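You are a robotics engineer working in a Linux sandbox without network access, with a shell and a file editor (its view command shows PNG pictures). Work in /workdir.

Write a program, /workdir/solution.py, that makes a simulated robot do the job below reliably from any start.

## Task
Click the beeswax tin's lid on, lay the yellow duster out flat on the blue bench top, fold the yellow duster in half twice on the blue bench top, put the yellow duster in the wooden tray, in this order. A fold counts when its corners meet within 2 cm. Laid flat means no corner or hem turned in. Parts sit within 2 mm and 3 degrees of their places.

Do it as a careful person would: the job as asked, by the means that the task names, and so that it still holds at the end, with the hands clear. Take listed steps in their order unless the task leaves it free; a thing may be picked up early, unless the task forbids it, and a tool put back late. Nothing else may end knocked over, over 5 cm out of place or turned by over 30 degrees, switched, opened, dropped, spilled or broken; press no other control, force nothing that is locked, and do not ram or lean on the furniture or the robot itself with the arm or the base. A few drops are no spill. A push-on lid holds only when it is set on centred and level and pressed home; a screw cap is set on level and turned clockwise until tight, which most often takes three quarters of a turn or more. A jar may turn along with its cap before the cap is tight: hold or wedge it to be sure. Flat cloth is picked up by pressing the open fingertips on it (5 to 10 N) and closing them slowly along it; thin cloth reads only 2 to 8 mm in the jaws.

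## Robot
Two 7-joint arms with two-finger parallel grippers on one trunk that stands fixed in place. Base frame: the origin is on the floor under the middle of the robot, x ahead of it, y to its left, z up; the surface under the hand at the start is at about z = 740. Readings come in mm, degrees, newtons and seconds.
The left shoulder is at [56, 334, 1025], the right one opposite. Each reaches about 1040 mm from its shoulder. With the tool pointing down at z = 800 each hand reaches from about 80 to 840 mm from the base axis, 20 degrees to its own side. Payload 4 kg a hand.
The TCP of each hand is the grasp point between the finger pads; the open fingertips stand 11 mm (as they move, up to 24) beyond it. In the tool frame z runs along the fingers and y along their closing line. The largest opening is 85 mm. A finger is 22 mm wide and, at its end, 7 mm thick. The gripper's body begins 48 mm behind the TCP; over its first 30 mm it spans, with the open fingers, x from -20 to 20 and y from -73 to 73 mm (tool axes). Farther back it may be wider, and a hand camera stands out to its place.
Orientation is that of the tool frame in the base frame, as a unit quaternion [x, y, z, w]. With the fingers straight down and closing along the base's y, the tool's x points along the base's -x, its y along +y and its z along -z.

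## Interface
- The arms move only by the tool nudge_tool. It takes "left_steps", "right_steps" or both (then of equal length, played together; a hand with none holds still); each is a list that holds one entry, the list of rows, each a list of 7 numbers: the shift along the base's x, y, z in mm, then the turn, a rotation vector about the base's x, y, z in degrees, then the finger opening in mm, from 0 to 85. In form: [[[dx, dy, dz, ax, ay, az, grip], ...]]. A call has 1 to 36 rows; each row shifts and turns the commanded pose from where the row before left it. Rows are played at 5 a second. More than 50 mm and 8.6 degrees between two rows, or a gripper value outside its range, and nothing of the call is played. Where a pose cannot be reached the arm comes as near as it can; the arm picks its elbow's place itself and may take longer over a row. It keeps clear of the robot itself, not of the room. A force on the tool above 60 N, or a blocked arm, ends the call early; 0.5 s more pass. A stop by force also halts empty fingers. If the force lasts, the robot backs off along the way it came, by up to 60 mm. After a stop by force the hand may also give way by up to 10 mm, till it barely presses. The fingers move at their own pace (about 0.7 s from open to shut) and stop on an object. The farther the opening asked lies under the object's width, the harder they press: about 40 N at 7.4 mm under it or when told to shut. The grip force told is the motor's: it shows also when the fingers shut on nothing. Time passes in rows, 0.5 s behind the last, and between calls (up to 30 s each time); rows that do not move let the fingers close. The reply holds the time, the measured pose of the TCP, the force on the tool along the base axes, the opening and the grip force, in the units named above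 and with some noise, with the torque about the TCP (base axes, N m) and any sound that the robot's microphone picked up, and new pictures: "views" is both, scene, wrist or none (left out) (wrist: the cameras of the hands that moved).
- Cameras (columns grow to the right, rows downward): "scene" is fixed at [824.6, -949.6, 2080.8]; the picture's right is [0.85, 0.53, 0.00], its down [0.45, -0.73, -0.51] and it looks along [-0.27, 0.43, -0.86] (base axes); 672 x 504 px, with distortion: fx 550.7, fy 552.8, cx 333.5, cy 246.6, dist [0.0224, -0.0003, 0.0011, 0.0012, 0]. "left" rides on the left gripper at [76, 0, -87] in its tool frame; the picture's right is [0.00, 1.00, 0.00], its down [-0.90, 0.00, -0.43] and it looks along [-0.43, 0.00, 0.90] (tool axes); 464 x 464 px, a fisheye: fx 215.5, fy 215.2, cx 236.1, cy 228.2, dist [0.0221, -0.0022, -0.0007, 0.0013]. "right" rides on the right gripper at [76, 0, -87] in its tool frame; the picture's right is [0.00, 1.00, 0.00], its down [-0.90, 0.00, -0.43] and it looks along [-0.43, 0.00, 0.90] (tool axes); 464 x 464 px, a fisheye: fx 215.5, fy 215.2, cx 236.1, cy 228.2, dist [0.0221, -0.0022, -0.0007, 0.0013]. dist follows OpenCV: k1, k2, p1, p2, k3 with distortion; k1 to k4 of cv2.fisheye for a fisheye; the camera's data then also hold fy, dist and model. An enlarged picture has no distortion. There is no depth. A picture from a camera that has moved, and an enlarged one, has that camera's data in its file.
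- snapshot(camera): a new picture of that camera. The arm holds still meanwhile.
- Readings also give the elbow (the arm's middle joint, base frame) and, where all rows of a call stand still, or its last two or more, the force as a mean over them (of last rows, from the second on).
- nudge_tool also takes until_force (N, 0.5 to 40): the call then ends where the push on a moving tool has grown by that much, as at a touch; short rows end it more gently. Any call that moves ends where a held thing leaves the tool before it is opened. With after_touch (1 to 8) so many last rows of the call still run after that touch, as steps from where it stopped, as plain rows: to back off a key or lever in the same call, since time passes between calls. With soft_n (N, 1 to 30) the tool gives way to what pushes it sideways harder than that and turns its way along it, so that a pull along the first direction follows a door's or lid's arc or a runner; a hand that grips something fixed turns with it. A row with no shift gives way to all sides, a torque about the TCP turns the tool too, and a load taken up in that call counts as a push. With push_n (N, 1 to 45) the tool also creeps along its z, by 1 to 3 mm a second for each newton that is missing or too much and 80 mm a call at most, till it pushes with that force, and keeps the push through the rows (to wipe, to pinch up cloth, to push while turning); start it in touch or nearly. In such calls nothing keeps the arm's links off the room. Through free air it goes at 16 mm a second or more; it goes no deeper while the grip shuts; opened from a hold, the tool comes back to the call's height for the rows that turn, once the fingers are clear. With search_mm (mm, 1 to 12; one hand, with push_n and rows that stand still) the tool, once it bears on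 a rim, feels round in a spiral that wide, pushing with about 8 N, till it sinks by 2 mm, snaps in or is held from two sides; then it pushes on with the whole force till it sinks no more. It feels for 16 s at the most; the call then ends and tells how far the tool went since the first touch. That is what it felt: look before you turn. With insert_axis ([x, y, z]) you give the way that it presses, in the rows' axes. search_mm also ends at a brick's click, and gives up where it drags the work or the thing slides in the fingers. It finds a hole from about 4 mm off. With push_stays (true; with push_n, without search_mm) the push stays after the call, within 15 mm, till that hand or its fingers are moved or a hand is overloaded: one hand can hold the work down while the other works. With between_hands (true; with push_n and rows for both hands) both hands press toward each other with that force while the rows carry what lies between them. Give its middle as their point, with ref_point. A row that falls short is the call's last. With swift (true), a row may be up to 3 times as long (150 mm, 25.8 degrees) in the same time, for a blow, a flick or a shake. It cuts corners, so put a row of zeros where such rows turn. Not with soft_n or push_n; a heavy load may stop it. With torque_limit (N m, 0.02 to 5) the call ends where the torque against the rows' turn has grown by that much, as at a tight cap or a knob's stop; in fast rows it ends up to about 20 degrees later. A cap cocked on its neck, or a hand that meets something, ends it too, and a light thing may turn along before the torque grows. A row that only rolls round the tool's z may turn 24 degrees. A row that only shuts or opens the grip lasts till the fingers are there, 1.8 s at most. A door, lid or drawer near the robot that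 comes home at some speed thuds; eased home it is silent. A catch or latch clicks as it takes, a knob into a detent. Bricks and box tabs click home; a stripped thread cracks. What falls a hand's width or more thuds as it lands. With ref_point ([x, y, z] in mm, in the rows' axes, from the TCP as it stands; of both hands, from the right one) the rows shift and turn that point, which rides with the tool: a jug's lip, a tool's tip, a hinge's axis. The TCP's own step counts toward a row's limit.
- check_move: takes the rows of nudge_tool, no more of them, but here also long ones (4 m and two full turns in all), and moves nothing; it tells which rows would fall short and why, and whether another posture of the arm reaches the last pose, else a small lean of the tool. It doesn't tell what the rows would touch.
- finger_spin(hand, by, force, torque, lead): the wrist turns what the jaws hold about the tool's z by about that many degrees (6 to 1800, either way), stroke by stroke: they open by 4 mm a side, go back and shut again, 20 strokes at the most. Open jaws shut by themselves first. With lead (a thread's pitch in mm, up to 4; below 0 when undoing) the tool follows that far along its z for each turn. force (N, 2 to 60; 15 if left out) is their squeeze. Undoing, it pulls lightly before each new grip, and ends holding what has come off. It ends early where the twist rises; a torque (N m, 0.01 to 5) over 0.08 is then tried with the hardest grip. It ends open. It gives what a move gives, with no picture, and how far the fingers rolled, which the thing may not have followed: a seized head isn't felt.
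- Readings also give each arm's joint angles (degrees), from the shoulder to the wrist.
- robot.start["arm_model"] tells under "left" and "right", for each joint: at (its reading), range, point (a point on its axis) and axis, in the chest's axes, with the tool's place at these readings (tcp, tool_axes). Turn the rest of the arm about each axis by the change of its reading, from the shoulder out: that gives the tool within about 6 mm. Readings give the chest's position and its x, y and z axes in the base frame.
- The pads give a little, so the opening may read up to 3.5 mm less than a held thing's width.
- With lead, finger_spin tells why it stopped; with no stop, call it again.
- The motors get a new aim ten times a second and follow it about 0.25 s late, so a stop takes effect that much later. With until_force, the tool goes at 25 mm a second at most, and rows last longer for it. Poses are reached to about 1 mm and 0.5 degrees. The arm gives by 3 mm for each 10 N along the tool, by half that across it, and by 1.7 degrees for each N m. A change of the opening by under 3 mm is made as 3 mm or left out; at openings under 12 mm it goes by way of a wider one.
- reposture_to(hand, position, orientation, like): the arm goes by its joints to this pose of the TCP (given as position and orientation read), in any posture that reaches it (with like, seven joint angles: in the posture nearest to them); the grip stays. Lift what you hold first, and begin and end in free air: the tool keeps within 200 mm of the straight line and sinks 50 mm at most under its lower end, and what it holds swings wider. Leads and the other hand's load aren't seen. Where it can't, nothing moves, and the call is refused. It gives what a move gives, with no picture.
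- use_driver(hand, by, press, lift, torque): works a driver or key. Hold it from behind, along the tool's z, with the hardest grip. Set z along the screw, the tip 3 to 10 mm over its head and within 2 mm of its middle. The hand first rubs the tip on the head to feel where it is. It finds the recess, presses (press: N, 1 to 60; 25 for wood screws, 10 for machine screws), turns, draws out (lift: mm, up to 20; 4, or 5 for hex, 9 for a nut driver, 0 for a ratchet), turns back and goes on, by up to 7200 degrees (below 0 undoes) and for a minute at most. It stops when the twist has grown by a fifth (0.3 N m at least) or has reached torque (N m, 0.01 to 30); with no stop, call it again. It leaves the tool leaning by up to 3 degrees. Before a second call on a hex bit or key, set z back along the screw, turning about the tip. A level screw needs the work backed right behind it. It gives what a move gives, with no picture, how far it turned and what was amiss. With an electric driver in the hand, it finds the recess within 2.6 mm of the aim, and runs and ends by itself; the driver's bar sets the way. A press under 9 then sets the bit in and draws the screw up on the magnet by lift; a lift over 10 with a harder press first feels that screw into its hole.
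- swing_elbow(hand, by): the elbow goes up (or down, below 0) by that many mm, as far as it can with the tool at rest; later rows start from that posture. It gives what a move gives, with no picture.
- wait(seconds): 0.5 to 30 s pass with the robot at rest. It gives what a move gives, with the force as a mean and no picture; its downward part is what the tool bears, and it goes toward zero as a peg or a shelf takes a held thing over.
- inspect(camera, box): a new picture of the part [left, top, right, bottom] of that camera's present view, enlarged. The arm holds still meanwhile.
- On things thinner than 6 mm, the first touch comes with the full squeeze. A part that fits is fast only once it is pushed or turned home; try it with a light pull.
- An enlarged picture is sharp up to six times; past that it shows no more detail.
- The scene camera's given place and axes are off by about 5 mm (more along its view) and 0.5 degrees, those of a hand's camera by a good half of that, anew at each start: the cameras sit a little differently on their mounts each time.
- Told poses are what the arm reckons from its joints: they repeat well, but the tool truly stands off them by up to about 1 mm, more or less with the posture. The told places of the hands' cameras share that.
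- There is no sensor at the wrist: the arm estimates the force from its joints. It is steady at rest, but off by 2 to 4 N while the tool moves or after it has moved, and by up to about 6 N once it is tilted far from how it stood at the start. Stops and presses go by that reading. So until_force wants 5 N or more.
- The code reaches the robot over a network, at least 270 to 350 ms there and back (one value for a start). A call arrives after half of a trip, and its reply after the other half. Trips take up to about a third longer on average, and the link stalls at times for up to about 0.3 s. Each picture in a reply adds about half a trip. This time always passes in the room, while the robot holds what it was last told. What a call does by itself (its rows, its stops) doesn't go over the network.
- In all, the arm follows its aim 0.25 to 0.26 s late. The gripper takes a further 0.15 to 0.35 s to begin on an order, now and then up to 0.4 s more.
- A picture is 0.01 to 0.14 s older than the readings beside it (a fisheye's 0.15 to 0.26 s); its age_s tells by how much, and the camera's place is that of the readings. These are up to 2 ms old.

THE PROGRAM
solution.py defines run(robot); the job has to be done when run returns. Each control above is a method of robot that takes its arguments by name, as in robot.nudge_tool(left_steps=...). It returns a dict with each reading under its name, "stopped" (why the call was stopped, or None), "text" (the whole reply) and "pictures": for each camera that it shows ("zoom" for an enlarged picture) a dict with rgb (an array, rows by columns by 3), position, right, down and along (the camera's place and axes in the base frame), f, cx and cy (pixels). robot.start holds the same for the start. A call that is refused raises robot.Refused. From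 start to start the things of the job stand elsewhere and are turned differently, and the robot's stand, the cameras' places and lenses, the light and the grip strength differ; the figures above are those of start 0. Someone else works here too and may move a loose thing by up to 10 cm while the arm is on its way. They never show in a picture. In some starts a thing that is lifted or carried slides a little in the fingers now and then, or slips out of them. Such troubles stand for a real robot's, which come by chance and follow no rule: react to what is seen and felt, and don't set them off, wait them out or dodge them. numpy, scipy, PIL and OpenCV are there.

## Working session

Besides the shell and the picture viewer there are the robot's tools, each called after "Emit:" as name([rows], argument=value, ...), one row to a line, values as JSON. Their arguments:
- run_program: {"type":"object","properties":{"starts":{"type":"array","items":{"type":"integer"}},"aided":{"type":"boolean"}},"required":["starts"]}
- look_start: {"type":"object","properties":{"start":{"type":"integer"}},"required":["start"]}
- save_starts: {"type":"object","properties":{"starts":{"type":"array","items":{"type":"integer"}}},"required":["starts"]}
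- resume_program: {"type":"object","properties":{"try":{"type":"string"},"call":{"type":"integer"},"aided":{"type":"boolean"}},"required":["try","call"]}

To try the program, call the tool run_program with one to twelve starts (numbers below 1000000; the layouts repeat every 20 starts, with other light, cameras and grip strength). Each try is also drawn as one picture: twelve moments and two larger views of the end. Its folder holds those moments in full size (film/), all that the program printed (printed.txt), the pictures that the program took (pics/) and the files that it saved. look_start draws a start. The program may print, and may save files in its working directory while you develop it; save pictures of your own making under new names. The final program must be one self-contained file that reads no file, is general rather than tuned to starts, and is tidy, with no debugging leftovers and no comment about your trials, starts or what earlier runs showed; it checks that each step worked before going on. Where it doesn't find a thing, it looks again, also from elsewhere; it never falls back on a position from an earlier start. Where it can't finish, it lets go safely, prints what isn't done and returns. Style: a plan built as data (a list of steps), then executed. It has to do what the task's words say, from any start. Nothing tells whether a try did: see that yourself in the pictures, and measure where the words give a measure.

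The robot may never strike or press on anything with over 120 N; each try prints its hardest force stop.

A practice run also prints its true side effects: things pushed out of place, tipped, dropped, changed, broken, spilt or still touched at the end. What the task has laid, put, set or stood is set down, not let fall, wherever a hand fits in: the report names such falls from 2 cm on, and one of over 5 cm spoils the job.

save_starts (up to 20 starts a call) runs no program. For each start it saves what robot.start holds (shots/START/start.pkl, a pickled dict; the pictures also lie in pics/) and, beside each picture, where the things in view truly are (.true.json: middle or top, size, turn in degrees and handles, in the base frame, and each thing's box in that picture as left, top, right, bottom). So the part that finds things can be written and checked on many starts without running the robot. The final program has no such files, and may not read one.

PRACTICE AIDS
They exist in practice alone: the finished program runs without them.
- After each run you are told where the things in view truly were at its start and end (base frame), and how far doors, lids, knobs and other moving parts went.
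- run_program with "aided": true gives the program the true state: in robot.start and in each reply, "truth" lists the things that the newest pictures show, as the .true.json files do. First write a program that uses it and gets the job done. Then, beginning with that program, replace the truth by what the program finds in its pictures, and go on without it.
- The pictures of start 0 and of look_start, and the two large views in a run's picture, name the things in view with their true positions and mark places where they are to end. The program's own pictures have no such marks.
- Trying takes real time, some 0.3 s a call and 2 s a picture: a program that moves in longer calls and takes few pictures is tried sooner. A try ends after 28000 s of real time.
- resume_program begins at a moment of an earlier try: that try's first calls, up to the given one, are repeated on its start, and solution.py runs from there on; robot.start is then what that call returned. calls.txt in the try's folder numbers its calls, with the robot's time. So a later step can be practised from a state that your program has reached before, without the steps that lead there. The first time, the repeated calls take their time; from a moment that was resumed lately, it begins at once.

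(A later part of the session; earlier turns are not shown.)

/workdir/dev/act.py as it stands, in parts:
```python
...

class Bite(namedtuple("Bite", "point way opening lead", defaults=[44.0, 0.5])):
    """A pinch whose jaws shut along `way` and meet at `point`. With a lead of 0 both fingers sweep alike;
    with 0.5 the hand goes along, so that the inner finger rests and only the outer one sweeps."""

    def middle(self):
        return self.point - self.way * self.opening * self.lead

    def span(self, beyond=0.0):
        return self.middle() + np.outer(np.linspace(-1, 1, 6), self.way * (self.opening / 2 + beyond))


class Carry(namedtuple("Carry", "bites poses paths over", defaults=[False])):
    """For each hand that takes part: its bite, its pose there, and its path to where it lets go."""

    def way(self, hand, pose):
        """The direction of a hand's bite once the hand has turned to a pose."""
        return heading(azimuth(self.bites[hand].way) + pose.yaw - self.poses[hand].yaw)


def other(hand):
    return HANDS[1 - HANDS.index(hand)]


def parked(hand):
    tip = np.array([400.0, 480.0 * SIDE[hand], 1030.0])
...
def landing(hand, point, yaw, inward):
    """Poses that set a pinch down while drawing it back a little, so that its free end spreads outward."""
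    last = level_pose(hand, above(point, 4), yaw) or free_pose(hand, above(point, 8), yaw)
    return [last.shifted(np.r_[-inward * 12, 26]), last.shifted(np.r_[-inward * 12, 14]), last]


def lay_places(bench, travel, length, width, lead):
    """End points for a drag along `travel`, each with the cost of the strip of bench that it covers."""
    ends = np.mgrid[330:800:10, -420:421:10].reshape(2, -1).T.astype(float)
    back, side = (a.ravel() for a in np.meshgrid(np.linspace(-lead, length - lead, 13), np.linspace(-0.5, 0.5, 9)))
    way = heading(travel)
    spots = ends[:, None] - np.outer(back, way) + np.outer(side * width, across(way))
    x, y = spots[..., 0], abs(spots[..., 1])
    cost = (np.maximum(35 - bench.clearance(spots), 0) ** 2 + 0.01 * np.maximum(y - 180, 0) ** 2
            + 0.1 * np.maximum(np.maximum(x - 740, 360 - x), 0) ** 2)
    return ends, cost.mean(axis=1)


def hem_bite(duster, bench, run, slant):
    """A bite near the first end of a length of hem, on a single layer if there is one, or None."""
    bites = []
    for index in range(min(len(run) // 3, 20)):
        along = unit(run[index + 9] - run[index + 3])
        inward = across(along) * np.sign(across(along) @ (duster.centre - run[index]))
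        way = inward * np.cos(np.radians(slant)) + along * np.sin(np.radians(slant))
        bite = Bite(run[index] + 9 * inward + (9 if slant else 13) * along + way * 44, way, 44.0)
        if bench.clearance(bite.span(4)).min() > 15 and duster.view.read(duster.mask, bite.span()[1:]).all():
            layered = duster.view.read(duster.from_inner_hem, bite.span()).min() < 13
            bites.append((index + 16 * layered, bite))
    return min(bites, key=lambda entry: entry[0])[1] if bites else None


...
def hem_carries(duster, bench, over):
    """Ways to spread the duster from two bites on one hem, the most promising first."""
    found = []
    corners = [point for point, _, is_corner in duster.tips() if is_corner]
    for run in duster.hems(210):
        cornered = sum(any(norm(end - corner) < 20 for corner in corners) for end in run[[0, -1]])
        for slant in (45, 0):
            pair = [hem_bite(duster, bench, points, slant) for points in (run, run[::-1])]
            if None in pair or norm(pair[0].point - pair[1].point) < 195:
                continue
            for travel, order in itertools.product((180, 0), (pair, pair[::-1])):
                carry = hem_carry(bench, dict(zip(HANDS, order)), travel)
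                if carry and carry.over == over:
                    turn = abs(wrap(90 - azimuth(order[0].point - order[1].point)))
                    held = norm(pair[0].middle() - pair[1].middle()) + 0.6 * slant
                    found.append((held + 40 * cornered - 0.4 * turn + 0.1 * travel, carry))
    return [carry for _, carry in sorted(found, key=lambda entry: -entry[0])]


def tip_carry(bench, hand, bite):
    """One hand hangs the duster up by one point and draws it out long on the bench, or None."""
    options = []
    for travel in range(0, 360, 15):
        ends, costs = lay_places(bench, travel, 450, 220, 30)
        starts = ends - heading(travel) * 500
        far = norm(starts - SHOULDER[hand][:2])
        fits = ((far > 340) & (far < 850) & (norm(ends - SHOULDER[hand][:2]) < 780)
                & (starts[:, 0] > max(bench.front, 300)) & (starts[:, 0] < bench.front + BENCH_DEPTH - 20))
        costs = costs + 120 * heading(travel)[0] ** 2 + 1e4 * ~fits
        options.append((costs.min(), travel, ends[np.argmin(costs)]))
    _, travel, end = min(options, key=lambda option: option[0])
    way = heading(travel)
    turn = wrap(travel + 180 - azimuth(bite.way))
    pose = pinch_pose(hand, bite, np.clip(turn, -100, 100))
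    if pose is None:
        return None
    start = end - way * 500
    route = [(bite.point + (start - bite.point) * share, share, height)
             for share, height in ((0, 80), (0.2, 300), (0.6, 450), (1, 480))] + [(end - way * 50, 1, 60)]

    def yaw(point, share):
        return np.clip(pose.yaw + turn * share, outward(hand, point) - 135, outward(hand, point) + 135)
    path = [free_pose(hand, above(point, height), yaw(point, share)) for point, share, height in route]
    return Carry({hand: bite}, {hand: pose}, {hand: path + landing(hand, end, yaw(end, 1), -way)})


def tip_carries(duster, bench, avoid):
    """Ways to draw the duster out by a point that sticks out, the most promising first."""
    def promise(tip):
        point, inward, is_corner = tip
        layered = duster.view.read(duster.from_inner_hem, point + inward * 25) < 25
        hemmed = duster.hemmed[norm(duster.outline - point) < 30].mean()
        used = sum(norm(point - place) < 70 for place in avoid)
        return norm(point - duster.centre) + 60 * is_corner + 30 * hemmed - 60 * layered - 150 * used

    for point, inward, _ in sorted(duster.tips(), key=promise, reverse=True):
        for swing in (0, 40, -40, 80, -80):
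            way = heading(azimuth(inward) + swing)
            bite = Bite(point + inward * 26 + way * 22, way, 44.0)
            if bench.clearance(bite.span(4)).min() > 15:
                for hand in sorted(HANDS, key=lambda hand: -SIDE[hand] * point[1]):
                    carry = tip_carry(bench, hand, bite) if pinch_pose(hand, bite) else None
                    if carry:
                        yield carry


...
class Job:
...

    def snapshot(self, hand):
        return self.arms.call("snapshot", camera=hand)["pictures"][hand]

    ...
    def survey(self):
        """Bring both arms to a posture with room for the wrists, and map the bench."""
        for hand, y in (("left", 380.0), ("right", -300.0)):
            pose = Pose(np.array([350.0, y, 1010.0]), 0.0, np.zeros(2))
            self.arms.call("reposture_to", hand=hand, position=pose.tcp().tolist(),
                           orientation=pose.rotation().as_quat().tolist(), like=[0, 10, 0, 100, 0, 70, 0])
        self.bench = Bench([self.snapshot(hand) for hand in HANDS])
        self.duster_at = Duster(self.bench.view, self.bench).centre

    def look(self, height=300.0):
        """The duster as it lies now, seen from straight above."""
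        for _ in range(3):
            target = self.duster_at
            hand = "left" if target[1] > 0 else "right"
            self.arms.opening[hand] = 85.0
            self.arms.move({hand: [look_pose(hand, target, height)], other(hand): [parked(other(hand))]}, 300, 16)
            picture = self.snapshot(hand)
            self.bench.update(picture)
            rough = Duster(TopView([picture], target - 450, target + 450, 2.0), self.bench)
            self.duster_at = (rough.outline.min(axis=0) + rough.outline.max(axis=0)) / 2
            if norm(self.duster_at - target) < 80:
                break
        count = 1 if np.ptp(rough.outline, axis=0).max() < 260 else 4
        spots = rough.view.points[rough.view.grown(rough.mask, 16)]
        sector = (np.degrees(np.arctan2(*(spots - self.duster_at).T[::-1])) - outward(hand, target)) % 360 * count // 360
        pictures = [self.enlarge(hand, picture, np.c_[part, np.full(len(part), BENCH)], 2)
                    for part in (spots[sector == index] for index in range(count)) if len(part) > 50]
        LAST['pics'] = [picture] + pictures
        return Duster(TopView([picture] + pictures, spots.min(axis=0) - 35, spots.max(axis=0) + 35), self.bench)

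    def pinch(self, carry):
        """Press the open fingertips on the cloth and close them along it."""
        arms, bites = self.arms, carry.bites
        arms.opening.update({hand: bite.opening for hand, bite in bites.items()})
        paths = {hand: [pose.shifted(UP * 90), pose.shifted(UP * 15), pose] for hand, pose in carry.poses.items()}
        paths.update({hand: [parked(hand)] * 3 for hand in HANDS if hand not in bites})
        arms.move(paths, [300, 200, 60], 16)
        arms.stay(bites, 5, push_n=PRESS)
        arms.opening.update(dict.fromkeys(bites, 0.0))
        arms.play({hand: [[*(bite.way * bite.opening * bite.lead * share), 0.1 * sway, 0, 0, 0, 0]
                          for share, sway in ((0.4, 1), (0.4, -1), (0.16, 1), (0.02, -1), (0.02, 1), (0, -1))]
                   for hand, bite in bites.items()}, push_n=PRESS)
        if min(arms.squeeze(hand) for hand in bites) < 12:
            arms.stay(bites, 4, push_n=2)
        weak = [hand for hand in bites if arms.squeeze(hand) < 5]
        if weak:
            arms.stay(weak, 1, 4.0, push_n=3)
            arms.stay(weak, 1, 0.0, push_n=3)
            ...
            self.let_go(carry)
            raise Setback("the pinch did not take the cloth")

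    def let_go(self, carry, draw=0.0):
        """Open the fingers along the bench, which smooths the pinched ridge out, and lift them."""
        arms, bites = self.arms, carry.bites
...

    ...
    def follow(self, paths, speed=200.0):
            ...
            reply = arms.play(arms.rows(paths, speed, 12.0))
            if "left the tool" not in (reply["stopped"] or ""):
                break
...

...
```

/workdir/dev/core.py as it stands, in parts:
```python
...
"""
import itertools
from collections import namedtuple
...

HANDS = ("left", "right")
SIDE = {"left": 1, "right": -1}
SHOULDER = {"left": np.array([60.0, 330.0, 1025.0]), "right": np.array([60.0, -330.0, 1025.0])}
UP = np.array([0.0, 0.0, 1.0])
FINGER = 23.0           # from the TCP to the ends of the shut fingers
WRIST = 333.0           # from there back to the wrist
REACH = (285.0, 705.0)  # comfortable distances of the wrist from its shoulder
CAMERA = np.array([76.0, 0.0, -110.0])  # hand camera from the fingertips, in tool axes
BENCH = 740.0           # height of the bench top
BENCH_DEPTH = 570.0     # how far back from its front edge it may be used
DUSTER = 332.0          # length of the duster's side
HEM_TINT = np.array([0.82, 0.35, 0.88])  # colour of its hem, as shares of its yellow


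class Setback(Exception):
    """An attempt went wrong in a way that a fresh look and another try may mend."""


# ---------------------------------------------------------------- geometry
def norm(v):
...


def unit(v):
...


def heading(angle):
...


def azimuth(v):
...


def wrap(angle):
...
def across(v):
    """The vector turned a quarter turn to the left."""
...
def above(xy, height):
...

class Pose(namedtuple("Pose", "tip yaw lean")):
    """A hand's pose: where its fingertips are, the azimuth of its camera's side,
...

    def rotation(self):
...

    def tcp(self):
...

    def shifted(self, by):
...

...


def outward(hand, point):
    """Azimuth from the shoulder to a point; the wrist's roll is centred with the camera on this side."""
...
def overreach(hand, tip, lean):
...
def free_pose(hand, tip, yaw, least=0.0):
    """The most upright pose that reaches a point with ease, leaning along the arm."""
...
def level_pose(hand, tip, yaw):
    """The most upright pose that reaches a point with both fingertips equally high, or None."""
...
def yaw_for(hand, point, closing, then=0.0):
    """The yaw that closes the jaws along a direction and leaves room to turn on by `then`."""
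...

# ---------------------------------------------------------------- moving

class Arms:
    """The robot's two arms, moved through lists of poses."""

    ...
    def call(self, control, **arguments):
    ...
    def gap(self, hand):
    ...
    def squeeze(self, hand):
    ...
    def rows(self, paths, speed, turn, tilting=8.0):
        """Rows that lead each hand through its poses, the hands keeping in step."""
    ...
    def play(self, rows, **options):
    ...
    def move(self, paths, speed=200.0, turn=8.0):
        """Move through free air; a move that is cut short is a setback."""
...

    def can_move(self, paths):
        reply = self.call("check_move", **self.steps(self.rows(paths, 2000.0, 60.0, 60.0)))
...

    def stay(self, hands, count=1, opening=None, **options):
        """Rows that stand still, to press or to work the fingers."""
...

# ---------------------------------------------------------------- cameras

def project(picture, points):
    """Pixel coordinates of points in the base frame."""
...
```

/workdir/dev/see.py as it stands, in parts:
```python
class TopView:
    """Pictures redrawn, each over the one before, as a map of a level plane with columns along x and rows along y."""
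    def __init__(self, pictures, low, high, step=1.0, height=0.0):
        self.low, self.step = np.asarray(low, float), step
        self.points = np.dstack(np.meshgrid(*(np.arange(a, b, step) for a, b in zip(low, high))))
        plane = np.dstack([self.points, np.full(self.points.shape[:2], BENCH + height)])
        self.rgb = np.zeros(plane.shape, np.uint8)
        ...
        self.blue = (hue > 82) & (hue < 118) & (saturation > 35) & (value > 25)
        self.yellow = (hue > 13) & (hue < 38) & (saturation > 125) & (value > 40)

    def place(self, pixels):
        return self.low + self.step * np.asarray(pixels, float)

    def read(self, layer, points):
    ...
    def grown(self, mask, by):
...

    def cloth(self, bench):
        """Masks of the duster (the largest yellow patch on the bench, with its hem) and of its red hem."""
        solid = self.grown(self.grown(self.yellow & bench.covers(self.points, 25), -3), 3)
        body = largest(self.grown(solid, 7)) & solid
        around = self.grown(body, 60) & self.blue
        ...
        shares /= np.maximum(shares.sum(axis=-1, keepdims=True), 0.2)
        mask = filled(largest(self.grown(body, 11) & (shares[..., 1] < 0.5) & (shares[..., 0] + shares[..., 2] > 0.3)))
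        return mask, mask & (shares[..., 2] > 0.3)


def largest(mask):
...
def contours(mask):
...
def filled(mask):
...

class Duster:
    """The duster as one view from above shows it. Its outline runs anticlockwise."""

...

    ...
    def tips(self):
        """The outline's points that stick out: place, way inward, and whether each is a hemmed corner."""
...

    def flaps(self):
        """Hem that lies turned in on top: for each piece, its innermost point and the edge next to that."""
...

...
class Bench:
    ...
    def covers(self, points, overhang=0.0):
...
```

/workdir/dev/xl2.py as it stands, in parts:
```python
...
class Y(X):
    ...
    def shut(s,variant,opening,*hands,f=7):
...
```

```bash
cd /workdir/dev; mkdir -p old; cp core.py see.py act.py dbg.py draw.py old/; python3 - <<'E'
s=open('core.py').read()
a=s.index('HANDS = ('); b=s.index('class Setback')
s=s[:a]+'''HANDS = ("left", "right")
SIDE = {"left": 1, "right": -1}
SHOULDER = {"left": np.array([60.0, 330.0, 1025.0]), "right": np.array([60.0, -330.0, 1025.0])}
UP = np.array([0.0, 0.0, 1.0])
FINGER = 23.0           # from the TCP to the ends of the shut fingers
WRIST = 333.0           # from there back to the wrist
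REACH = (275.0, 705.0)  # comfortable distances of the wrist from its shoulder
CAMERA = 76.0           # how far a hand's camera stands out from the fingers' axis
BENCH = 740.0           # height of the bench top
BENCH_DEPTH = 570.0     # how far back from its front edge it may be used
LID, TIN, SHUT_TIN = 11.0, 28.0, 30.0    # heights of the lid, the tin, and both together
TRAY, TRAY_RIM = 240.0, 30.0             # the tray's width and height
DUSTER = 332.0                           # length of the duster's side
HEM_TINT = np.array([0.82, 0.35, 0.88])  # colour of its hem, as shares of its yellow
PRESS = 7.5             # newtons on the fingertips while they pinch


'''+s[b:]
s=s.replace('''class Pose(namedtuple''','''def other(hand):
    return HANDS[1 - HANDS.index(hand)]


class Pose(namedtuple''')
s=s.replace('''

# ---------------------------------------------------------------- moving
''','''

def touch_pose(hand, point, yaw):
    """A pose just over the bench, level if the arm reaches that."""
    return level_pose(hand, above(point, 4), yaw) or free_pose(hand, above(point, 8), yaw)


def parked(hand):
    tip = np.array([400.0, 480.0 * SIDE[hand], 1030.0])
    return Pose(tip, outward(hand, tip), np.zeros(2))


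def look_pose(hand, place, height, turns=(0, 50, -50, 90, -90)):
    """A pose from which the hand's camera sees a place from above, clear of the fingers."""
    way = heading(outward(hand, place))
    poses = []
    for lean, turn in itertools.product(range(0, 46, 3), turns):
        pose = Pose(above(place - way * height * np.tan(np.radians(lean)), height), azimuth(way) + turn, way * lean)
        pose = pose.shifted(np.r_[-CAMERA * heading(pose.yaw), 0.0])
        poses.append((overreach(hand, pose.tip, pose.lean) + 0.01 * lean + 0.0001 * abs(turn), pose))
    return min(poses, key=lambda entry: entry[0])[1]


# ---------------------------------------------------------------- moving
''')
s=s.replace('''    def can_move(self, paths):''','''    def lower(self, poses, force=8.0):
        """Go slowly to poses, ending early at a touch."""
        self.play(self.rows({hand: [pose] for hand, pose in poses.items()}, 25.0, 8.0), until_force=force)

    def lift(self, hands, by=80.0):
        now = {hand: self.pose(hand) for hand in hands}
        self.move({hand: [pose.shifted(UP * min(by, 40)),
                          free_pose(hand, pose.tip + UP * by, pose.yaw) if by > 40 else pose.shifted(UP * by)]
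                   for hand, pose in now.items()})

    def height(self, hand):
        return self.pose(hand).tip[2] - BENCH

    def can_move(self, paths):''')
s=s.replace('''# ---------------------------------------------------------------- cameras''','''# ---------------------------------------------------------------- seeing''')
s+='\n\n'
open('core.py','w').write(s)

s=open('see.py').read()
s=s.replace('''        self.low, self.step = np.asarray(low, float), step
''','''        self.low, self.step = np.asarray(low, float), step
        self.eye = np.asarray(pictures[0]["position"])
''')
s=s.replace('''        self.yellow = (hue > 13) & (hue < 38) & (saturation > 125) & (value > 40)
''','''        self.yellow = (hue > 13) & (hue < 38) & (saturation > 125) & (value > 40)
        red, green, blue = cv2.split(self.rgb.astype(np.float32))
        self.warmth = (red - blue) / (red + blue + 10) * (green > blue - 3)
''')
s=s.replace('''    def cloth(self, bench):
        """Masks of the duster (the largest yellow patch on the bench, with its hem) and of its red hem."""
        solid = self.grown(self.grown(self.yellow & bench.covers(self.points, 25), -3), 3)
''','''    def behind_tin(self, place):
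        """The part of the bench that the shut tin hides."""
        top = place + (place - self.eye[:2]) * SHUT_TIN / (self.eye[2] - BENCH - SHUT_TIN)
        return (norm(self.points - place) < 31) | (norm(self.points - top) < 36)

    def cloth(self, bench):
        """Masks of the duster (the largest yellow patch on the bench, with its hem) and of its red hem."""
        possible = bench.inside(self.points) > -25
        if bench.tin is not None:
            possible &= ~self.behind_tin(bench.tin)
        solid = self.grown(self.grown(self.yellow & possible, -3), 3)
''')
s=s.replace('''        mask = filled(largest(self.grown(body, 11) & (shares[..., 1] < 0.5) & (shares[..., 0] + shares[..., 2] > 0.3)))
''','''        coloured = (shares[..., 1] < 0.5) & (shares[..., 0] + shares[..., 2] > 0.3)
        mask = filled(largest(self.grown(body, 11) & coloured & possible))
''')
s=s.replace('''class Duster:
''','''Disc = namedtuple("Disc", "place lettered")


def find_discs(picture, bench, around, height, reach=320.0):
    """The round, warm-coloured tops in view, the nearest first: the tin's plain wax and the lid's lettered label."""
    view = TopView([picture], around - reach, around + reach, 1.5, height)
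    warm = filled((view.warmth > 0.1) & (bench.inside(view.points) > -25))
    depth = view.depth(warm)
    peaks, count = ndimage.label((depth == ndimage.maximum_filter(depth, 27)) & (depth > 18) & (depth < 34))
    value = view.rgb.max(axis=-1)
    print_shade = cv2.morphologyEx(value, cv2.MORPH_BLACKHAT, np.ones((9, 9), np.uint8)) / (value + 1.0)
    circle = heading(np.arange(0, 360, 10)).T
    discs = []
    for label in range(1, count + 1):
        place = view.points[peaks == label].mean(axis=0)
        ring = place + circle * (depth[peaks == label].max() + 11)
        if view.read(view.seen & ~warm, ring).mean() > 0.72 and all(norm(place - disc.place) > 30 for disc in discs):
            discs.append(Disc(place, bool(np.percentile(print_shade[norm(view.points - place) < 16], 90) > 0.13)))
    return sorted(discs, key=lambda disc: norm(disc.place - around))


def disc_middle(picture, near, height):
    """The exact middle of a warm-coloured top, from a circle fitted to its edge."""
    view = TopView([picture], near - 42, near + 42, 0.25, height)
    level = np.median(view.warmth[norm(view.points - near) < 15])
    top = filled(largest(view.grown(view.grown(view.warmth > max(level / 2, 0.05), -2), 2)))
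    if top.sum() * view.step ** 2 < 1000:
        raise Setback("the tin or its lid is not where it was seen")
    edge = view.place(contours(top)[0]) - near
    fits = np.ones(len(edge), bool)
    for _ in range(6):
        solution = np.linalg.lstsq(np.c_[2 * edge[fits], np.ones(fits.sum())], norm(edge[fits]) ** 2, rcond=None)[0]
        miss = abs(norm(edge - solution[:2]) - np.sqrt(solution[2] + solution[:2] @ solution[:2]))
        fits = miss <= max(np.percentile(miss, 70), 0.3)
    return near + solution[:2]


Tray = namedtuple("Tray", "centre yaw match")


def find_tray(picture, around):
    """The square that best has wood just inside its edge and blue bench just outside."""
    view = TopView([picture], around - 300, around + 300, 3.0, TRAY_RIM)
    contrast = (view.seen & (view.warmth > 0.03)).astype(np.float32) - (view.seen & view.blue)
    offsets = np.dstack(np.meshgrid(*[np.arange(-62, 63) * view.step] * 2))
    trays = []
    for yaw in range(-44, 46, 2):
        beyond = np.maximum(abs(offsets @ heading(yaw)), abs(offsets @ heading(yaw + 90))) - TRAY / 2
        rim = -np.sign(beyond) * (abs(beyond) < 12)
        match = cv2.filter2D(contrast, -1, rim / abs(rim).sum(), borderType=cv2.BORDER_CONSTANT)
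        _, best, _, pixel = cv2.minMaxLoc(match)
        trays.append(Tray(view.place(pixel), yaw, best))
    return max(trays, key=lambda tray: tray.match)


Edge = namedtuple("Edge", "middle inward length hemmed")


class Duster:
''')
a=s.index('    def flaps(self):')
s=s[:a]+'''    def edges(self):
        """The sides between those corners."""
        corners = self.corners()
        edges = []
        for first, second in zip(corners, np.roll(corners, -1, axis=0)):
            middle, along, length = (first + second) / 2, unit(second - first), norm(second - first)
            offsets = self.outline - middle
            on_edge = (abs(offsets @ across(along)) < 20) & (abs(offsets @ along) < length / 2 - 20)
            edges.append(Edge(middle, across(along), length, self.hemmed[on_edge].sum() / max(on_edge.sum(), 1)))
        return edges

    def chord(self, edge):
        """Where the line square to an edge's middle enters the duster and where it leaves."""
        line = edge.middle + np.outer(np.arange(-40.0, 400.0), edge.inward)
        return line[np.flatnonzero(self.view.read(self.mask, line))[[0, -1]]]

    def flaps(self, least=10.0):
        """Hem that lies turned in on top: for each piece, its innermost point and the edge next to that."""
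        depth = self.view.depth(self.mask) * self.red
        labels, count = ndimage.label(depth > least)
        found = []
        for label in range(1, count + 1):
            if (labels == label).sum() * self.view.step ** 2 > 15:
                tip = self.view.points[ndimage.maximum_position(depth, labels, label)]
                found.append((tip, self.outline[np.argmin(norm(self.outline - tip))]))
        return sorted(found, key=lambda flap: -norm(flap[0] - flap[1]))

    def is_rectangle(self, length, width, short_by, long_by):
        corners = self.corners()
        sides = np.sort(norm(corners - np.roll(corners, 1, axis=0))) - [width, width, length, length]
        diagonals = norm(corners[:2] - corners[2:]) - np.hypot(length, width)
        return (-short_by < sides.min() and sides.max() < long_by and diagonals.min() > -1.3 * short_by
                and self.area > (length - short_by / 2) * (width - short_by / 2))

    def lies_flat(self):
        return self.is_rectangle(DUSTER, DUSTER, 16, 25) and self.hemmed.mean() > 0.96 and not self.flaps(11)

    def folded_once(self):
        return self.is_rectangle(DUSTER, DUSTER / 2, 22, 22) and not self.flaps(22)

    def folded_twice(self):
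        return self.is_rectangle(DUSTER / 2, DUSTER / 2, 24, 24) and not self.flaps(28)


def bow(points):
    """How far a line of points strays from its chord, as a share of the chord."""
    chord = points[-1] - points[0]
    return np.abs((points - points[0]) @ across(chord)).max() / max(chord @ chord, 1.0)


class Bench:
    """A map of where the bench top is bare, kept up from the pictures of the hand cameras."""

    LOW, HIGH, STEP = (150.0, -800.0), (1110.0, 800.0), 4.0

    def __init__(self, pictures):
        views = [TopView([picture], self.LOW, self.HIGH, self.STEP) for picture in pictures]
        top = largest(np.any([view.blue & view.seen for view in views], axis=0))
        if top.sum() * self.STEP ** 2 < 100000:
            raise Setback("the bench top is not in view")
        x, y = views[0].points[..., 0], views[0].points[..., 1]
        self.front = float(np.percentile(x[0, top.argmax(axis=1)][top.sum(axis=1) > 20], 20))
        self.ends = np.percentile(y[top & (x < self.front + 300)], [0.2, 99.8])
        self.tin = None
        self.bare = abs(y - self.ends.mean()) < 290
        for picture in pictures:
            self.update(picture)

    def spot(self, back, aside):
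        """The place that lies so far back from the middle of the front edge, and so far to the left."""
        return np.array([self.front + back, self.ends.mean() + aside])

    def inside(self, points):
        """How far points lie inside the bench top's edges."""
        x, y = points[..., 0], points[..., 1]
        return np.min([x - self.front, self.front + BENCH_DEPTH - x, y - self.ends[0], self.ends[1] - y], axis=0)

    def update(self, picture):
        if self.tin is not None:
            discs = find_discs(picture, self, self.tin, SHUT_TIN, 170.0)
            self.tin = next((disc.place for disc in discs if disc.lettered), self.tin)
        view = self.view = TopView([picture], self.LOW, self.HIGH, self.STEP)
        cloth = view.cloth(self)[0]
        fresh = view.seen & ~view.grown(cloth, 8) if cloth.sum() * self.STEP ** 2 > 8000 else view.seen
        self.bare[fresh] = view.grown(view.grown(view.blue, 8), -8)[fresh]
        free = self.bare | (self.inside(view.points) < 12)
        if self.tin is not None:
            free &= norm(view.points - self.tin) > 32
        self.distances = view.depth(free)

    def room(self, points):
        """How far points lie from the other things on the bench."""
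        return self.view.read(self.distances, points)

    def clearance(self, points):
        """How far points lie from those things and from the edges."""
        return np.minimum(self.room(points), self.inside(points))


'''
open('see.py','w').write(s)
E
cat > plan.py <<'E'
# ---------------------------------------------------------------- planning the duster's moves

class Bite(namedtuple("Bite", "point way opening lead", defaults=[50.0, 0.5])):
    """A pinch whose jaws shut along `way` and meet at `point`. With a lead of 0 both fingers sweep alike;
    with 0.5 the hand goes along, so that the inner finger rests and only the outer one sweeps."""

    def middle(self):
        return self.point - self.way * self.opening * self.lead

    def span(self, beyond=0.0):
        return self.middle() + np.outer(np.linspace(-1, 1, 6), self.way * (self.opening / 2 + beyond))


class Carry(namedtuple("Carry", "bites poses paths goal over", defaults=[False])):
    """For each hand that takes part: its bite, its pose there, and its path to where it lets go.
    Also where the duster's middle will be, and whether the pinched ridge is to tip over forward."""

    def way(self, hand, pose):
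        """The direction of a hand's bite once the hand has turned to a pose."""
        return heading(azimuth(self.bites[hand].way) + pose.yaw - self.poses[hand].yaw)


def pinch_pose(hand, bite, then=0.0):
    middle = bite.middle()
    return level_pose(hand, above(middle, 2.5), yaw_for(hand, middle, bite.way, then))


def landing(hand, point, yaw, inward):
    """Poses that set a pinch down while drawing it back a little, so that its free end spreads outward."""
    last = touch_pose(hand, point, yaw)
    return [last.shifted(np.r_[-inward * 12, 26]), last.shifted(np.r_[-inward * 12, 14]), last]


def combing(bench, y, yaw, hanging):
    """Poses that dip hanging cloth behind the bench's front edge and pull it up over it,
    which strokes its lower corners out straight."""
    lean = np.array([-18.0, 0.0])
    return [Pose(above((bench.front + back, y), height), yaw, lean)
            for back, height in ((-32, hanging + 40), (-32, max(hanging - 100, 55)), (22, max(hanging - 110, 48)))]


def lay_places(bench, travel, length, width, lead, farthest=740.0):
    """End points for a drag along `travel`, each with the cost of the strip of bench that it covers."""
    ends = np.mgrid[330:800:10, -420:421:10].reshape(2, -1).T.astype(float)
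    back, side = (a.ravel() for a in np.meshgrid(np.linspace(-lead, length - lead, 13), np.linspace(-0.5, 0.5, 9)))
    way = heading(travel)
    spots = ends[:, None] - np.outer(back, way) + np.outer(side * width, across(way))
    x, y = spots[..., 0], abs(spots[..., 1] + 20)
    cramped = np.maximum(45 - bench.room(spots), 0) ** 2 + 2 * np.maximum(30 - bench.inside(spots), 0) ** 2
    remote = 0.01 * np.maximum(y - 170, 0) ** 2 + 0.1 * np.maximum(np.maximum(x - farthest, 350 - x), 0) ** 2
    return ends, (cramped + remote).mean(axis=1) + 0.25 * cramped.max(axis=1)


def hem_bite(duster, bench, run, slant):
    """A bite near the first end of a length of hem, on a single layer if there is one, or None."""
    bites = []
    for index in range(min(len(run) // 3, 20)):
        along = unit(run[index + 9] - run[index + 3])
        inward = across(along) * np.sign(across(along) @ (duster.centre - run[index]))
        way = inward * np.cos(np.radians(slant)) + along * np.sin(np.radians(slant))
        bite = Bite(run[index] + 12 * inward + 13 * along + way * 50, way)
        if bench.clearance(bite.span(4)).min() > 15 and duster.view.read(duster.mask, bite.span()[1:]).all():
            layered = duster.view.read(duster.from_inner_hem, bite.span()).min() < 13
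            bites.append((index + 16 * layered, bite))
    return min(bites, key=lambda entry: entry[0])[1] if bites else None


def hem_carry(bench, bites, travel):
    """Both hands hang the duster up by one hem and drag it down flat along `travel` (0 or 180), or None.
    If the hem is laid towards the side where the cloth was, the duster turns over."""
    left, right = (bites[hand].point for hand in HANDS)
    turn = wrap(90 - azimuth(left - right))
    way, origin = heading(travel), (left + right) / 2
    slants = {hand: wrap(azimuth(bites[hand].way) + turn - travel) for hand in HANDS}
    over = abs(slants["left"]) < 90
    turns = {hand: turn - 2 * slants[hand] * over for hand in HANDS}
    poses = {hand: pinch_pose(hand, bites[hand], turns[hand]) for hand in HANDS}
    if abs(turn) > 105 or None in poses.values():
        return None
    ends, costs = lay_places(bench, travel, DUSTER, DUSTER, 48)
    if travel == 0:
        end = ends[np.argmin(costs)]
        start = np.array([bench.front + 100, end[1]])
    else:
        lengths = np.minimum(min(bench.front + BENCH_DEPTH - 40, 880) - ends[:, 0], 480)
        best = np.argmin(costs + 0.2 * (480 - lengths) + 1e4 * (lengths < 380))
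        end, start = ends[best], ends[best] - way * lengths[best]
    paths = {}
    for hand in HANDS:
        def offset(share, slack=2):
            return SIDE[hand] * heading(90 - turn * (1 - share)) * (norm(left - right) / 2 - slack)

        def pose(middle, share, height):
            return free_pose(hand, above(middle + offset(share), height), poses[hand].yaw + turns[hand] * share)

        yaw = poses[hand].yaw + turns[hand]
        path = [pose(origin + (start - origin) * share, share, height)
                for share, height in ((0, 60), (0.15, 230), (0.55, 350), (1, 350))]
        if travel == 0:
            path += combing(bench, (end + offset(1))[1], yaw, 290)
        else:
            path += [pose(start, 1, 330), pose(end - way * 285, 1, 260)]
        path.append(pose(end - way * 60, 1, 65))
        if over:
            paths[hand] = path + landing(hand, end + offset(1, 4), yaw, way)
        else:
            paths[hand] = path + landing(hand, end + offset(1, 11), yaw, heading(azimuth(bites[hand].way) + turn))
    return Carry(bites, poses, paths, end - way * 120, over)


def hem_carries(duster, bench, over):
    """Ways to spread the duster from two bites on one hem, the most promising first."""
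    found = []
    corners = [point for point, _, is_corner in duster.tips() if is_corner]
    for run in duster.hems(210):
        cornered = sum(any(norm(end - corner) < 20 for corner in corners) for end in run[[0, -1]])
        for slant in (45, 0):
            pair = [hem_bite(duster, bench, points, slant) for points in (run, run[::-1])]
            if None in pair or norm(pair[0].point - pair[1].point) < 195:
                continue
            for travel, order in itertools.product((0, 180), (pair, pair[::-1])):
                carry = hem_carry(bench, dict(zip(HANDS, order)), travel)
                if carry:
                    turn = abs(wrap(90 - azimuth(order[0].point - order[1].point)))
                    held = norm(pair[0].middle() - pair[1].middle()) + 0.6 * slant
                    found.append((held + 40 * cornered - 0.3 * turn - 0.25 * travel - 200 * (carry.over != over), carry))
    return [carry for _, carry in sorted(found, key=lambda entry: -entry[0])]


def tip_carry(bench, hand, bite):
    """One hand hangs the duster up by one point and draws it out long on the bench, or None."""
    options = []
    for travel in range(0, 360, 15):
        ends, costs = lay_places(bench, travel, 450, 220, 30)
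        starts = ends - heading(travel) * 500
        far = norm(starts - SHOULDER[hand][:2])
        fits = ((far > 340) & (far < 850) & (norm(ends - SHOULDER[hand][:2]) < 780)
                & (starts[:, 0] > max(bench.front, 300)) & (starts[:, 0] < bench.front + BENCH_DEPTH - 20))
        costs = costs + 120 * heading(travel)[0] ** 2 + 1e4 * ~fits
        options.append((costs.min(), travel, ends[np.argmin(costs)]))
    _, travel, end = min(options, key=lambda option: option[0])
    way = heading(travel)
    turn = wrap(travel + 180 - azimuth(bite.way))
    pose = pinch_pose(hand, bite, np.clip(turn, -100, 100))
    if pose is None:
        return None
    start = end - way * 500
    route = [(bite.point + (start - bite.point) * share, share, height)
             for share, height in ((0, 80), (0.2, 300), (0.6, 450), (1, 480))] + [(end - way * 50, 1, 60)]

    def yaw(point, share):
        return np.clip(pose.yaw + turn * share, outward(hand, point) - 135, outward(hand, point) + 135)

    path = [free_pose(hand, above(point, height), yaw(point, share)) for point, share, height in route]
    return Carry({hand: bite}, {hand: pose}, {hand: path + landing(hand, end, yaw(end, 1), -way)}, end - way * 180)


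def tip_carries(duster, bench, avoid):
    """Ways to draw the duster out by a point that sticks out, the most promising first."""
    def promise(tip):
        point, inward, is_corner = tip
        layered = duster.view.read(duster.from_inner_hem, point + inward * 25) < 25
        hemmed = duster.hemmed[norm(duster.outline - point) < 30].mean()
        used = sum(norm(point - place) < 70 for place in avoid)
        return norm(point - duster.centre) + 60 * is_corner + 30 * hemmed - 60 * layered - 150 * used

    for point, inward, _ in sorted(duster.tips(), key=promise, reverse=True):
        for swing in (0, 40, -40, 80, -80):
            way = heading(azimuth(inward) + swing)
            bite = Bite(point + inward * 32 + way * 25, way)
            if bench.clearance(bite.span(4)).min() > 15:
                for hand in sorted(HANDS, key=lambda hand: -SIDE[hand] * point[1]):
                    carry = tip_carry(bench, hand, bite) if pinch_pose(hand, bite) else None
                    if carry:
                        yield carry


def sweeps(duster, bench):
    """Ways to stroke a flap outward, as paths for the hand that strokes and for the one that holds the duster."""
    spots = duster.view.points[duster.view.grown(duster.mask, -18)][::53]
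    for tip, edge in duster.flaps():
        way = unit(edge - tip)
        start, end = tip - way * 25, edge + way * (norm(edge - tip) + 30)
        behind = spots[((start - spots) @ way > 120) & (norm(spots - start) > 205)]
        if len(behind) and bench.room(np.linspace(start, end, 8)).min() > 16:
            spot = min(behind, key=lambda spot: 2 * abs((spot - start) @ across(way)) + norm(spot - start))
            for hand in sorted(HANDS, key=lambda hand: SIDE[hand] * (spot - start)[1]):
                first = touch_pose(hand, start, yaw_for(hand, start, way))
                hold = touch_pose(other(hand), spot, yaw_for(other(hand), spot, way))
                yield {hand: [first, first.shifted(np.r_[end - start, 0.0])], other(hand): [hold, hold]}


def fold_carry(bench, bites, width):
    """The hands pinch the line of the fold, hang both halves from it and draw them down one on the other."""
    turn = wrap(-azimuth(next(iter(bites.values())).way))
    poses = {hand: pinch_pose(hand, bite, turn) for hand, bite in bites.items()}
    if abs(turn) > 135 or None in poses.values():
        return None
    origin = np.mean([bite.point for bite in bites.values()], axis=0)
    ends, costs = lay_places(bench, 0, DUSTER / 2 + 50, width, 55, 620.0)
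    lanes = np.linspace(ends * [0, 1] + [bench.front + 20, 0], ends, 6)
    blocked = sum(np.maximum(25 - bench.room(lanes + [0, side * width]), 0).sum(axis=0) for side in (-0.5, -0.4, 0.4, 0.5))
    end = ends[np.argmin(costs + blocked + 0.02 * norm(ends - [500, -60]))]
    paths = {}
    for hand, bite in bites.items():
        offset = (bite.point - origin) * 0.99
        yaw = poses[hand].yaw + turn

        def pose(middle, share, height):
            place = middle + norm(offset) * heading(azimuth(offset) + turn * share)
            return free_pose(hand, above(place, height), poses[hand].yaw + turn * share)

        start = np.array([bench.front + 80, end[1]])
        path = [pose(origin, 0, 100), pose(origin, 0, 175), pose((origin + start) / 2, 0.5, 180), pose(start, 1, 180)]
        path += combing(bench, path[-1].tip[1], yaw, 135)
        paths[hand] = path + [pose(end - [20, 0], 1, 28), pose(end, 1, 8 if len(bites) > 1 else 12)]
    return Carry(bites, poses, paths, end - [50, 0], True)


def first_folds(duster, bench):
    """Ways to fold the flat duster, with a hand near each end of the fold."""
    edges = sorted(duster.edges(), key=lambda edge: edge.inward[1])
    for left, right in ((edges[0], edges[3]), (edges[1], edges[2]), (edges[2], edges[1])):
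        along = unit(right.middle - left.middle)
        way = across(along)
        bites = {hand: Bite(edge.middle + SIDE[hand] * along * 22 - way * 3, way, 70.0, 0.0)
                 for hand, edge in zip(HANDS, (left, right))}
        carry = fold_carry(bench, bites, DUSTER)
        if carry:
            yield carry


def second_folds(duster, bench):
    """Ways to fold the halved duster across, with one hand in the middle."""
    edge = max(duster.edges(), key=lambda edge: edge.length + 100 * edge.hemmed)
    for hand, side in itertools.product(HANDS[::-1], (1, -1)):
        bite = Bite(duster.chord(edge).mean(axis=0), across(edge.inward) * side, 80.0, 0.0)
        carry = fold_carry(bench, {hand: bite}, DUSTER / 2)
        if carry:
            yield carry


def tray_carry(duster, tray):
    """The right hand takes the folded duster by its last fold and draws it over the tray's rim, or None."""
    spine = min(duster.edges(), key=lambda edge: edge.inward[0] + 2 * edge.hemmed)
    first, last = duster.chord(spine)
    bite = Bite(first + spine.inward * 54, spine.inward, 60.0)
    hanging = norm(last - bite.point)
    way = heading(tray.yaw - 90)
    turn = wrap(azimuth(-way) - azimuth(bite.way))
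    pose = pinch_pose("right", bite, turn)
    if pose is None:
        return None
    rim = tray.centre - way * TRAY / 2
    end = tray.centre + way * (hanging - norm(last - first) / 2 + 4)
    route = [(bite.point, 0, 40), (bite.point + bite.way * 30, 0, hanging + 55), (rim - way * 50, 1, hanging + 55),
             (rim - way * 45, 1, hanging + 22), (rim + way * 20, 1, hanging + 12), (rim + way * 60, 1, 68),
             (end - way * 20, 1, 45), (end, 1, 16)]
    path = [free_pose("right", above(point, height), pose.yaw + turn * share) for point, share, height in route]
    return Carry({"right": bite}, {"right": pose.shifted(UP * 4)}, {"right": path}, tray.centre, True)


E
cat > job.py <<'E'
# ---------------------------------------------------------------- the robot at its bench

class Station(Arms):
    """The arms with their cameras, and what these have seen of the bench."""

    def __init__(self, robot):
        super().__init__(robot)
        self.bench = None
        self.camera_error = {}

    def corrected(self, hand, picture):
        error = self.pose(hand).rotation().apply(self.camera_error.get(hand, np.zeros(3)))
        return dict(picture, position=picture["position"] - error)

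    def snapshot(self, hand):
        return self.corrected(hand, self.call("snapshot", camera=hand)["pictures"][hand])

    def enlarge(self, hand, picture, points):
        pixels = project(picture, points)
        middle, half = (pixels.max(axis=0) + pixels.min(axis=0)) / 2, np.ptp(pixels, axis=0).max() / 2 + 2
        box = np.clip([*(middle - half), *(middle + half)], 0, len(picture["rgb"]) - 1)
        return self.corrected(hand, self.call("inspect", camera=hand, box=[int(edge) for edge in box])["pictures"]["zoom"])

    def view_from(self, hand, pose):
        """A picture from a pose, with the other hand out of the way."""
        self.move({hand: [pose], other(hand): [parked(other(hand))]}, 300, 16)
        return self.snapshot(hand)

    def overview(self, hand, place):
        self.opening[hand] = 85.0
        picture = self.view_from(hand, look_pose(hand, place, 300.0))
        self.bench.update(picture)
        return picture

    def survey(self, _):
        """Bring both arms to a posture with room for the wrists, and map the bench."""
        for hand, y in (("left", 380.0), ("right", -300.0)):
            pose = Pose(np.array([350.0, y, 1010.0]), 0.0, np.zeros(2))
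            self.call("reposture_to", hand=hand, position=pose.tcp().tolist(),
                      orientation=pose.rotation().as_quat().tolist(), like=[0, 10, 0, 100, 0, 70, 0])
        self.bench = Bench([self.snapshot(hand) for hand in HANDS])
        self.overview("right", self.bench.spot(280, 0))

    def calibrate(self, hand, place, height, locate):
        """Find how a camera sits on its mount: its error turns with the hand, while a thing stays put."""
        if hand in self.camera_error:
            return
        axes, places = [], []
        for turn in (85, 0, -85):
            places.append(locate(self.view_from(hand, look_pose(hand, place, height, [turn]))))
            axes.append(np.c_[np.eye(2), self.pose(hand).rotation().as_matrix()[:2, :2]])
        solution = np.linalg.lstsq(np.vstack(axes), np.ravel(places), rcond=None)[0]
        if abs(np.vstack(axes) @ solution - np.ravel(places)).max() > 1.5:
            raise Setback("something moved while the camera was being checked")
        self.camera_error[hand] = np.r_[solution[2:], 0.0]

    def make_safe(self):
        """Set down whatever is held, on the bench, and lift the open hands."""
        holding = [hand for hand in HANDS if self.opening[hand] < self.gap(hand) - 1.5]
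        if holding and max(self.height(hand) for hand in holding) > 20:
            now = {hand: self.pose(hand) for hand in holding}
            middle = np.mean([pose.tip[:2] for pose in now.values()], axis=0)
            spots = middle + np.mgrid[-400:401:20, -400:401:20].reshape(2, -1).T
            spot = min(spots, key=lambda spot: norm(spot - middle) + 20 * sum(
                max(70 - self.bench.clearance(pose.tip[:2] + spot - middle), 0) for pose in now.values()))
            now = {hand: pose.shifted(np.r_[spot - middle, max(BENCH + 45 - pose.tip[2], 0)]) for hand, pose in now.items()}
            self.play(self.rows({hand: [pose] for hand, pose in now.items()}, 120.0, 8.0))
            self.lower({hand: free_pose(hand, above(pose.tip, 0), pose.yaw) for hand, pose in now.items()})
        for hand in holding:
            self.stay([hand], 1, min(self.gap(hand) + 25, 85.0))
        low = [hand for hand in HANDS if self.height(hand) < 120]
        if low:
            self.lift(low, 110)


class Tin:
    """The beeswax tin and its lid; the left hand's work."""

    HAND = "left"

    def __init__(self, station):
        self.station = station
        self.shut = False

    def look(self):
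        """The places of the tin and the lid, unless the tin is shut."""
        station, found = self.station, {}
        for back, aside in ((140, 330), (200, 160), (140, 470), (330, 330), (200, -100)):
            if self.shut or len(found) == 2:
                return found
            spot = station.bench.spot(back, aside)
            for disc in find_discs(station.overview(self.HAND, spot), station.bench, spot, (LID + TIN) / 2, 420.0):
                found.setdefault("lid" if disc.lettered else "tin", disc.place)
        return found

    def middle(self, picture, near, height):
        box = [above(near + heading(angle) * 38, height) for angle in range(0, 360, 45)]
        return disc_middle(self.station.enlarge(self.HAND, picture, np.array(box)), near, height)

    def pick_out(self, picture, near, height, lettered):
        for disc in find_discs(picture, self.station.bench, near, height, 160.0):
            if disc.lettered == lettered:
                return disc.place
        raise Setback("the tin or its lid is not where it was seen")

    def sight(self, place, height, lettered):
        """The exact middle of the lid or the tin, seen from close above, and the picture."""
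        for _ in range(4):
            picture = self.station.view_from(self.HAND, look_pose(self.HAND, place, height + 15))
            place, aimed = self.pick_out(picture, place, height, lettered), place
            if norm(place - aimed) < 5:
                return self.middle(picture, place, height), picture
        raise Setback("the tin or its lid does not stay put")

    def upright(self, place, height):
        return Pose(above(place, height), self.station.pose(self.HAND).yaw, np.zeros(2))

    def seat(self, picture):
        """Where the lid seems to sit in the jaws, in the hand's own axes."""
        pose = self.station.pose(self.HAND)
        offset = self.middle(picture, pose.tip[:2], pose.tip[2] - BENCH + LID + 1) - pose.tip[:2]
        return pose.rotation().inv().apply(np.r_[offset, 0.0])

    def take_lid(self, place, top):
        station, hand = self.station, self.HAND
        station.opening[hand] = 78.0
        station.move({hand: [self.upright(place, top + 15)]})
        station.lower({hand: self.upright(place, top - LID - 1)})
        if station.height(hand) > top - LID + 1:
            raise Setback("the fingers met something on their way to the lid")
        station.stay([hand], 2, 50.0)
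        if not 55 < station.gap(hand) < 64:
            raise Setback("the jaws missed the lid")

    def set_lid(self, place, level, **push):
        station, hand = self.station, self.HAND
        station.move({hand: [self.upright(place, TIN + 14)]})
        station.move({hand: [self.upright(place, level + 7)]}, 60)
        station.lower({hand: self.upright(place, level - 14)}, 6.0)
        if push:
            station.stay([hand], 8, **push)
        station.stay([hand], 1, 74.0)
        station.lift([hand], 35)

    def press_home(self, place):
        """Press the lid's middle with the shut fingertips; returns how high its top then is."""
        station, hand = self.station, self.HAND
        station.opening[hand] = 0.0
        station.move({hand: [self.upright(station.pose(hand).tip, 52), self.upright(place, 52)]}, 60)
        station.lower({hand: self.upright(place, SHUT_TIN - 5)}, 6.0)
        station.stay([hand], 10, push_n=36)
        top = station.height(hand) - 1.3
        station.lift([hand], 35)
        station.opening[hand] = 85.0
        return top

    def close(self, found):
        station, hand = self.station, self.HAND
        if "lid" not in found:
            raise Setback("the lid is nowhere to be seen")
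        if "tin" in found:
            station.calibrate(hand, found["lid"], 120.0, lambda picture: self.middle(
                picture, self.pick_out(picture, found["lid"], LID, True), LID))
            self.take_lid(self.sight(found["lid"], LID, True)[0], LID)
            seat = self.seat(station.snapshot(hand))
            station.lift([hand], 40)
            tin, picture = self.sight(found["tin"], TIN, False)
            if norm(self.seat(picture) - seat) > 1.5 or station.gap(hand) < 55:
                raise Setback("the lid slid in the jaws")
            self.set_lid(tin, TIN, push_n=20)
        lid = self.sight(tin if "tin" in found else found["lid"], SHUT_TIN + 4, True)[0]
        top = self.press_home(lid)
        if abs(top - SHUT_TIN) < 2:
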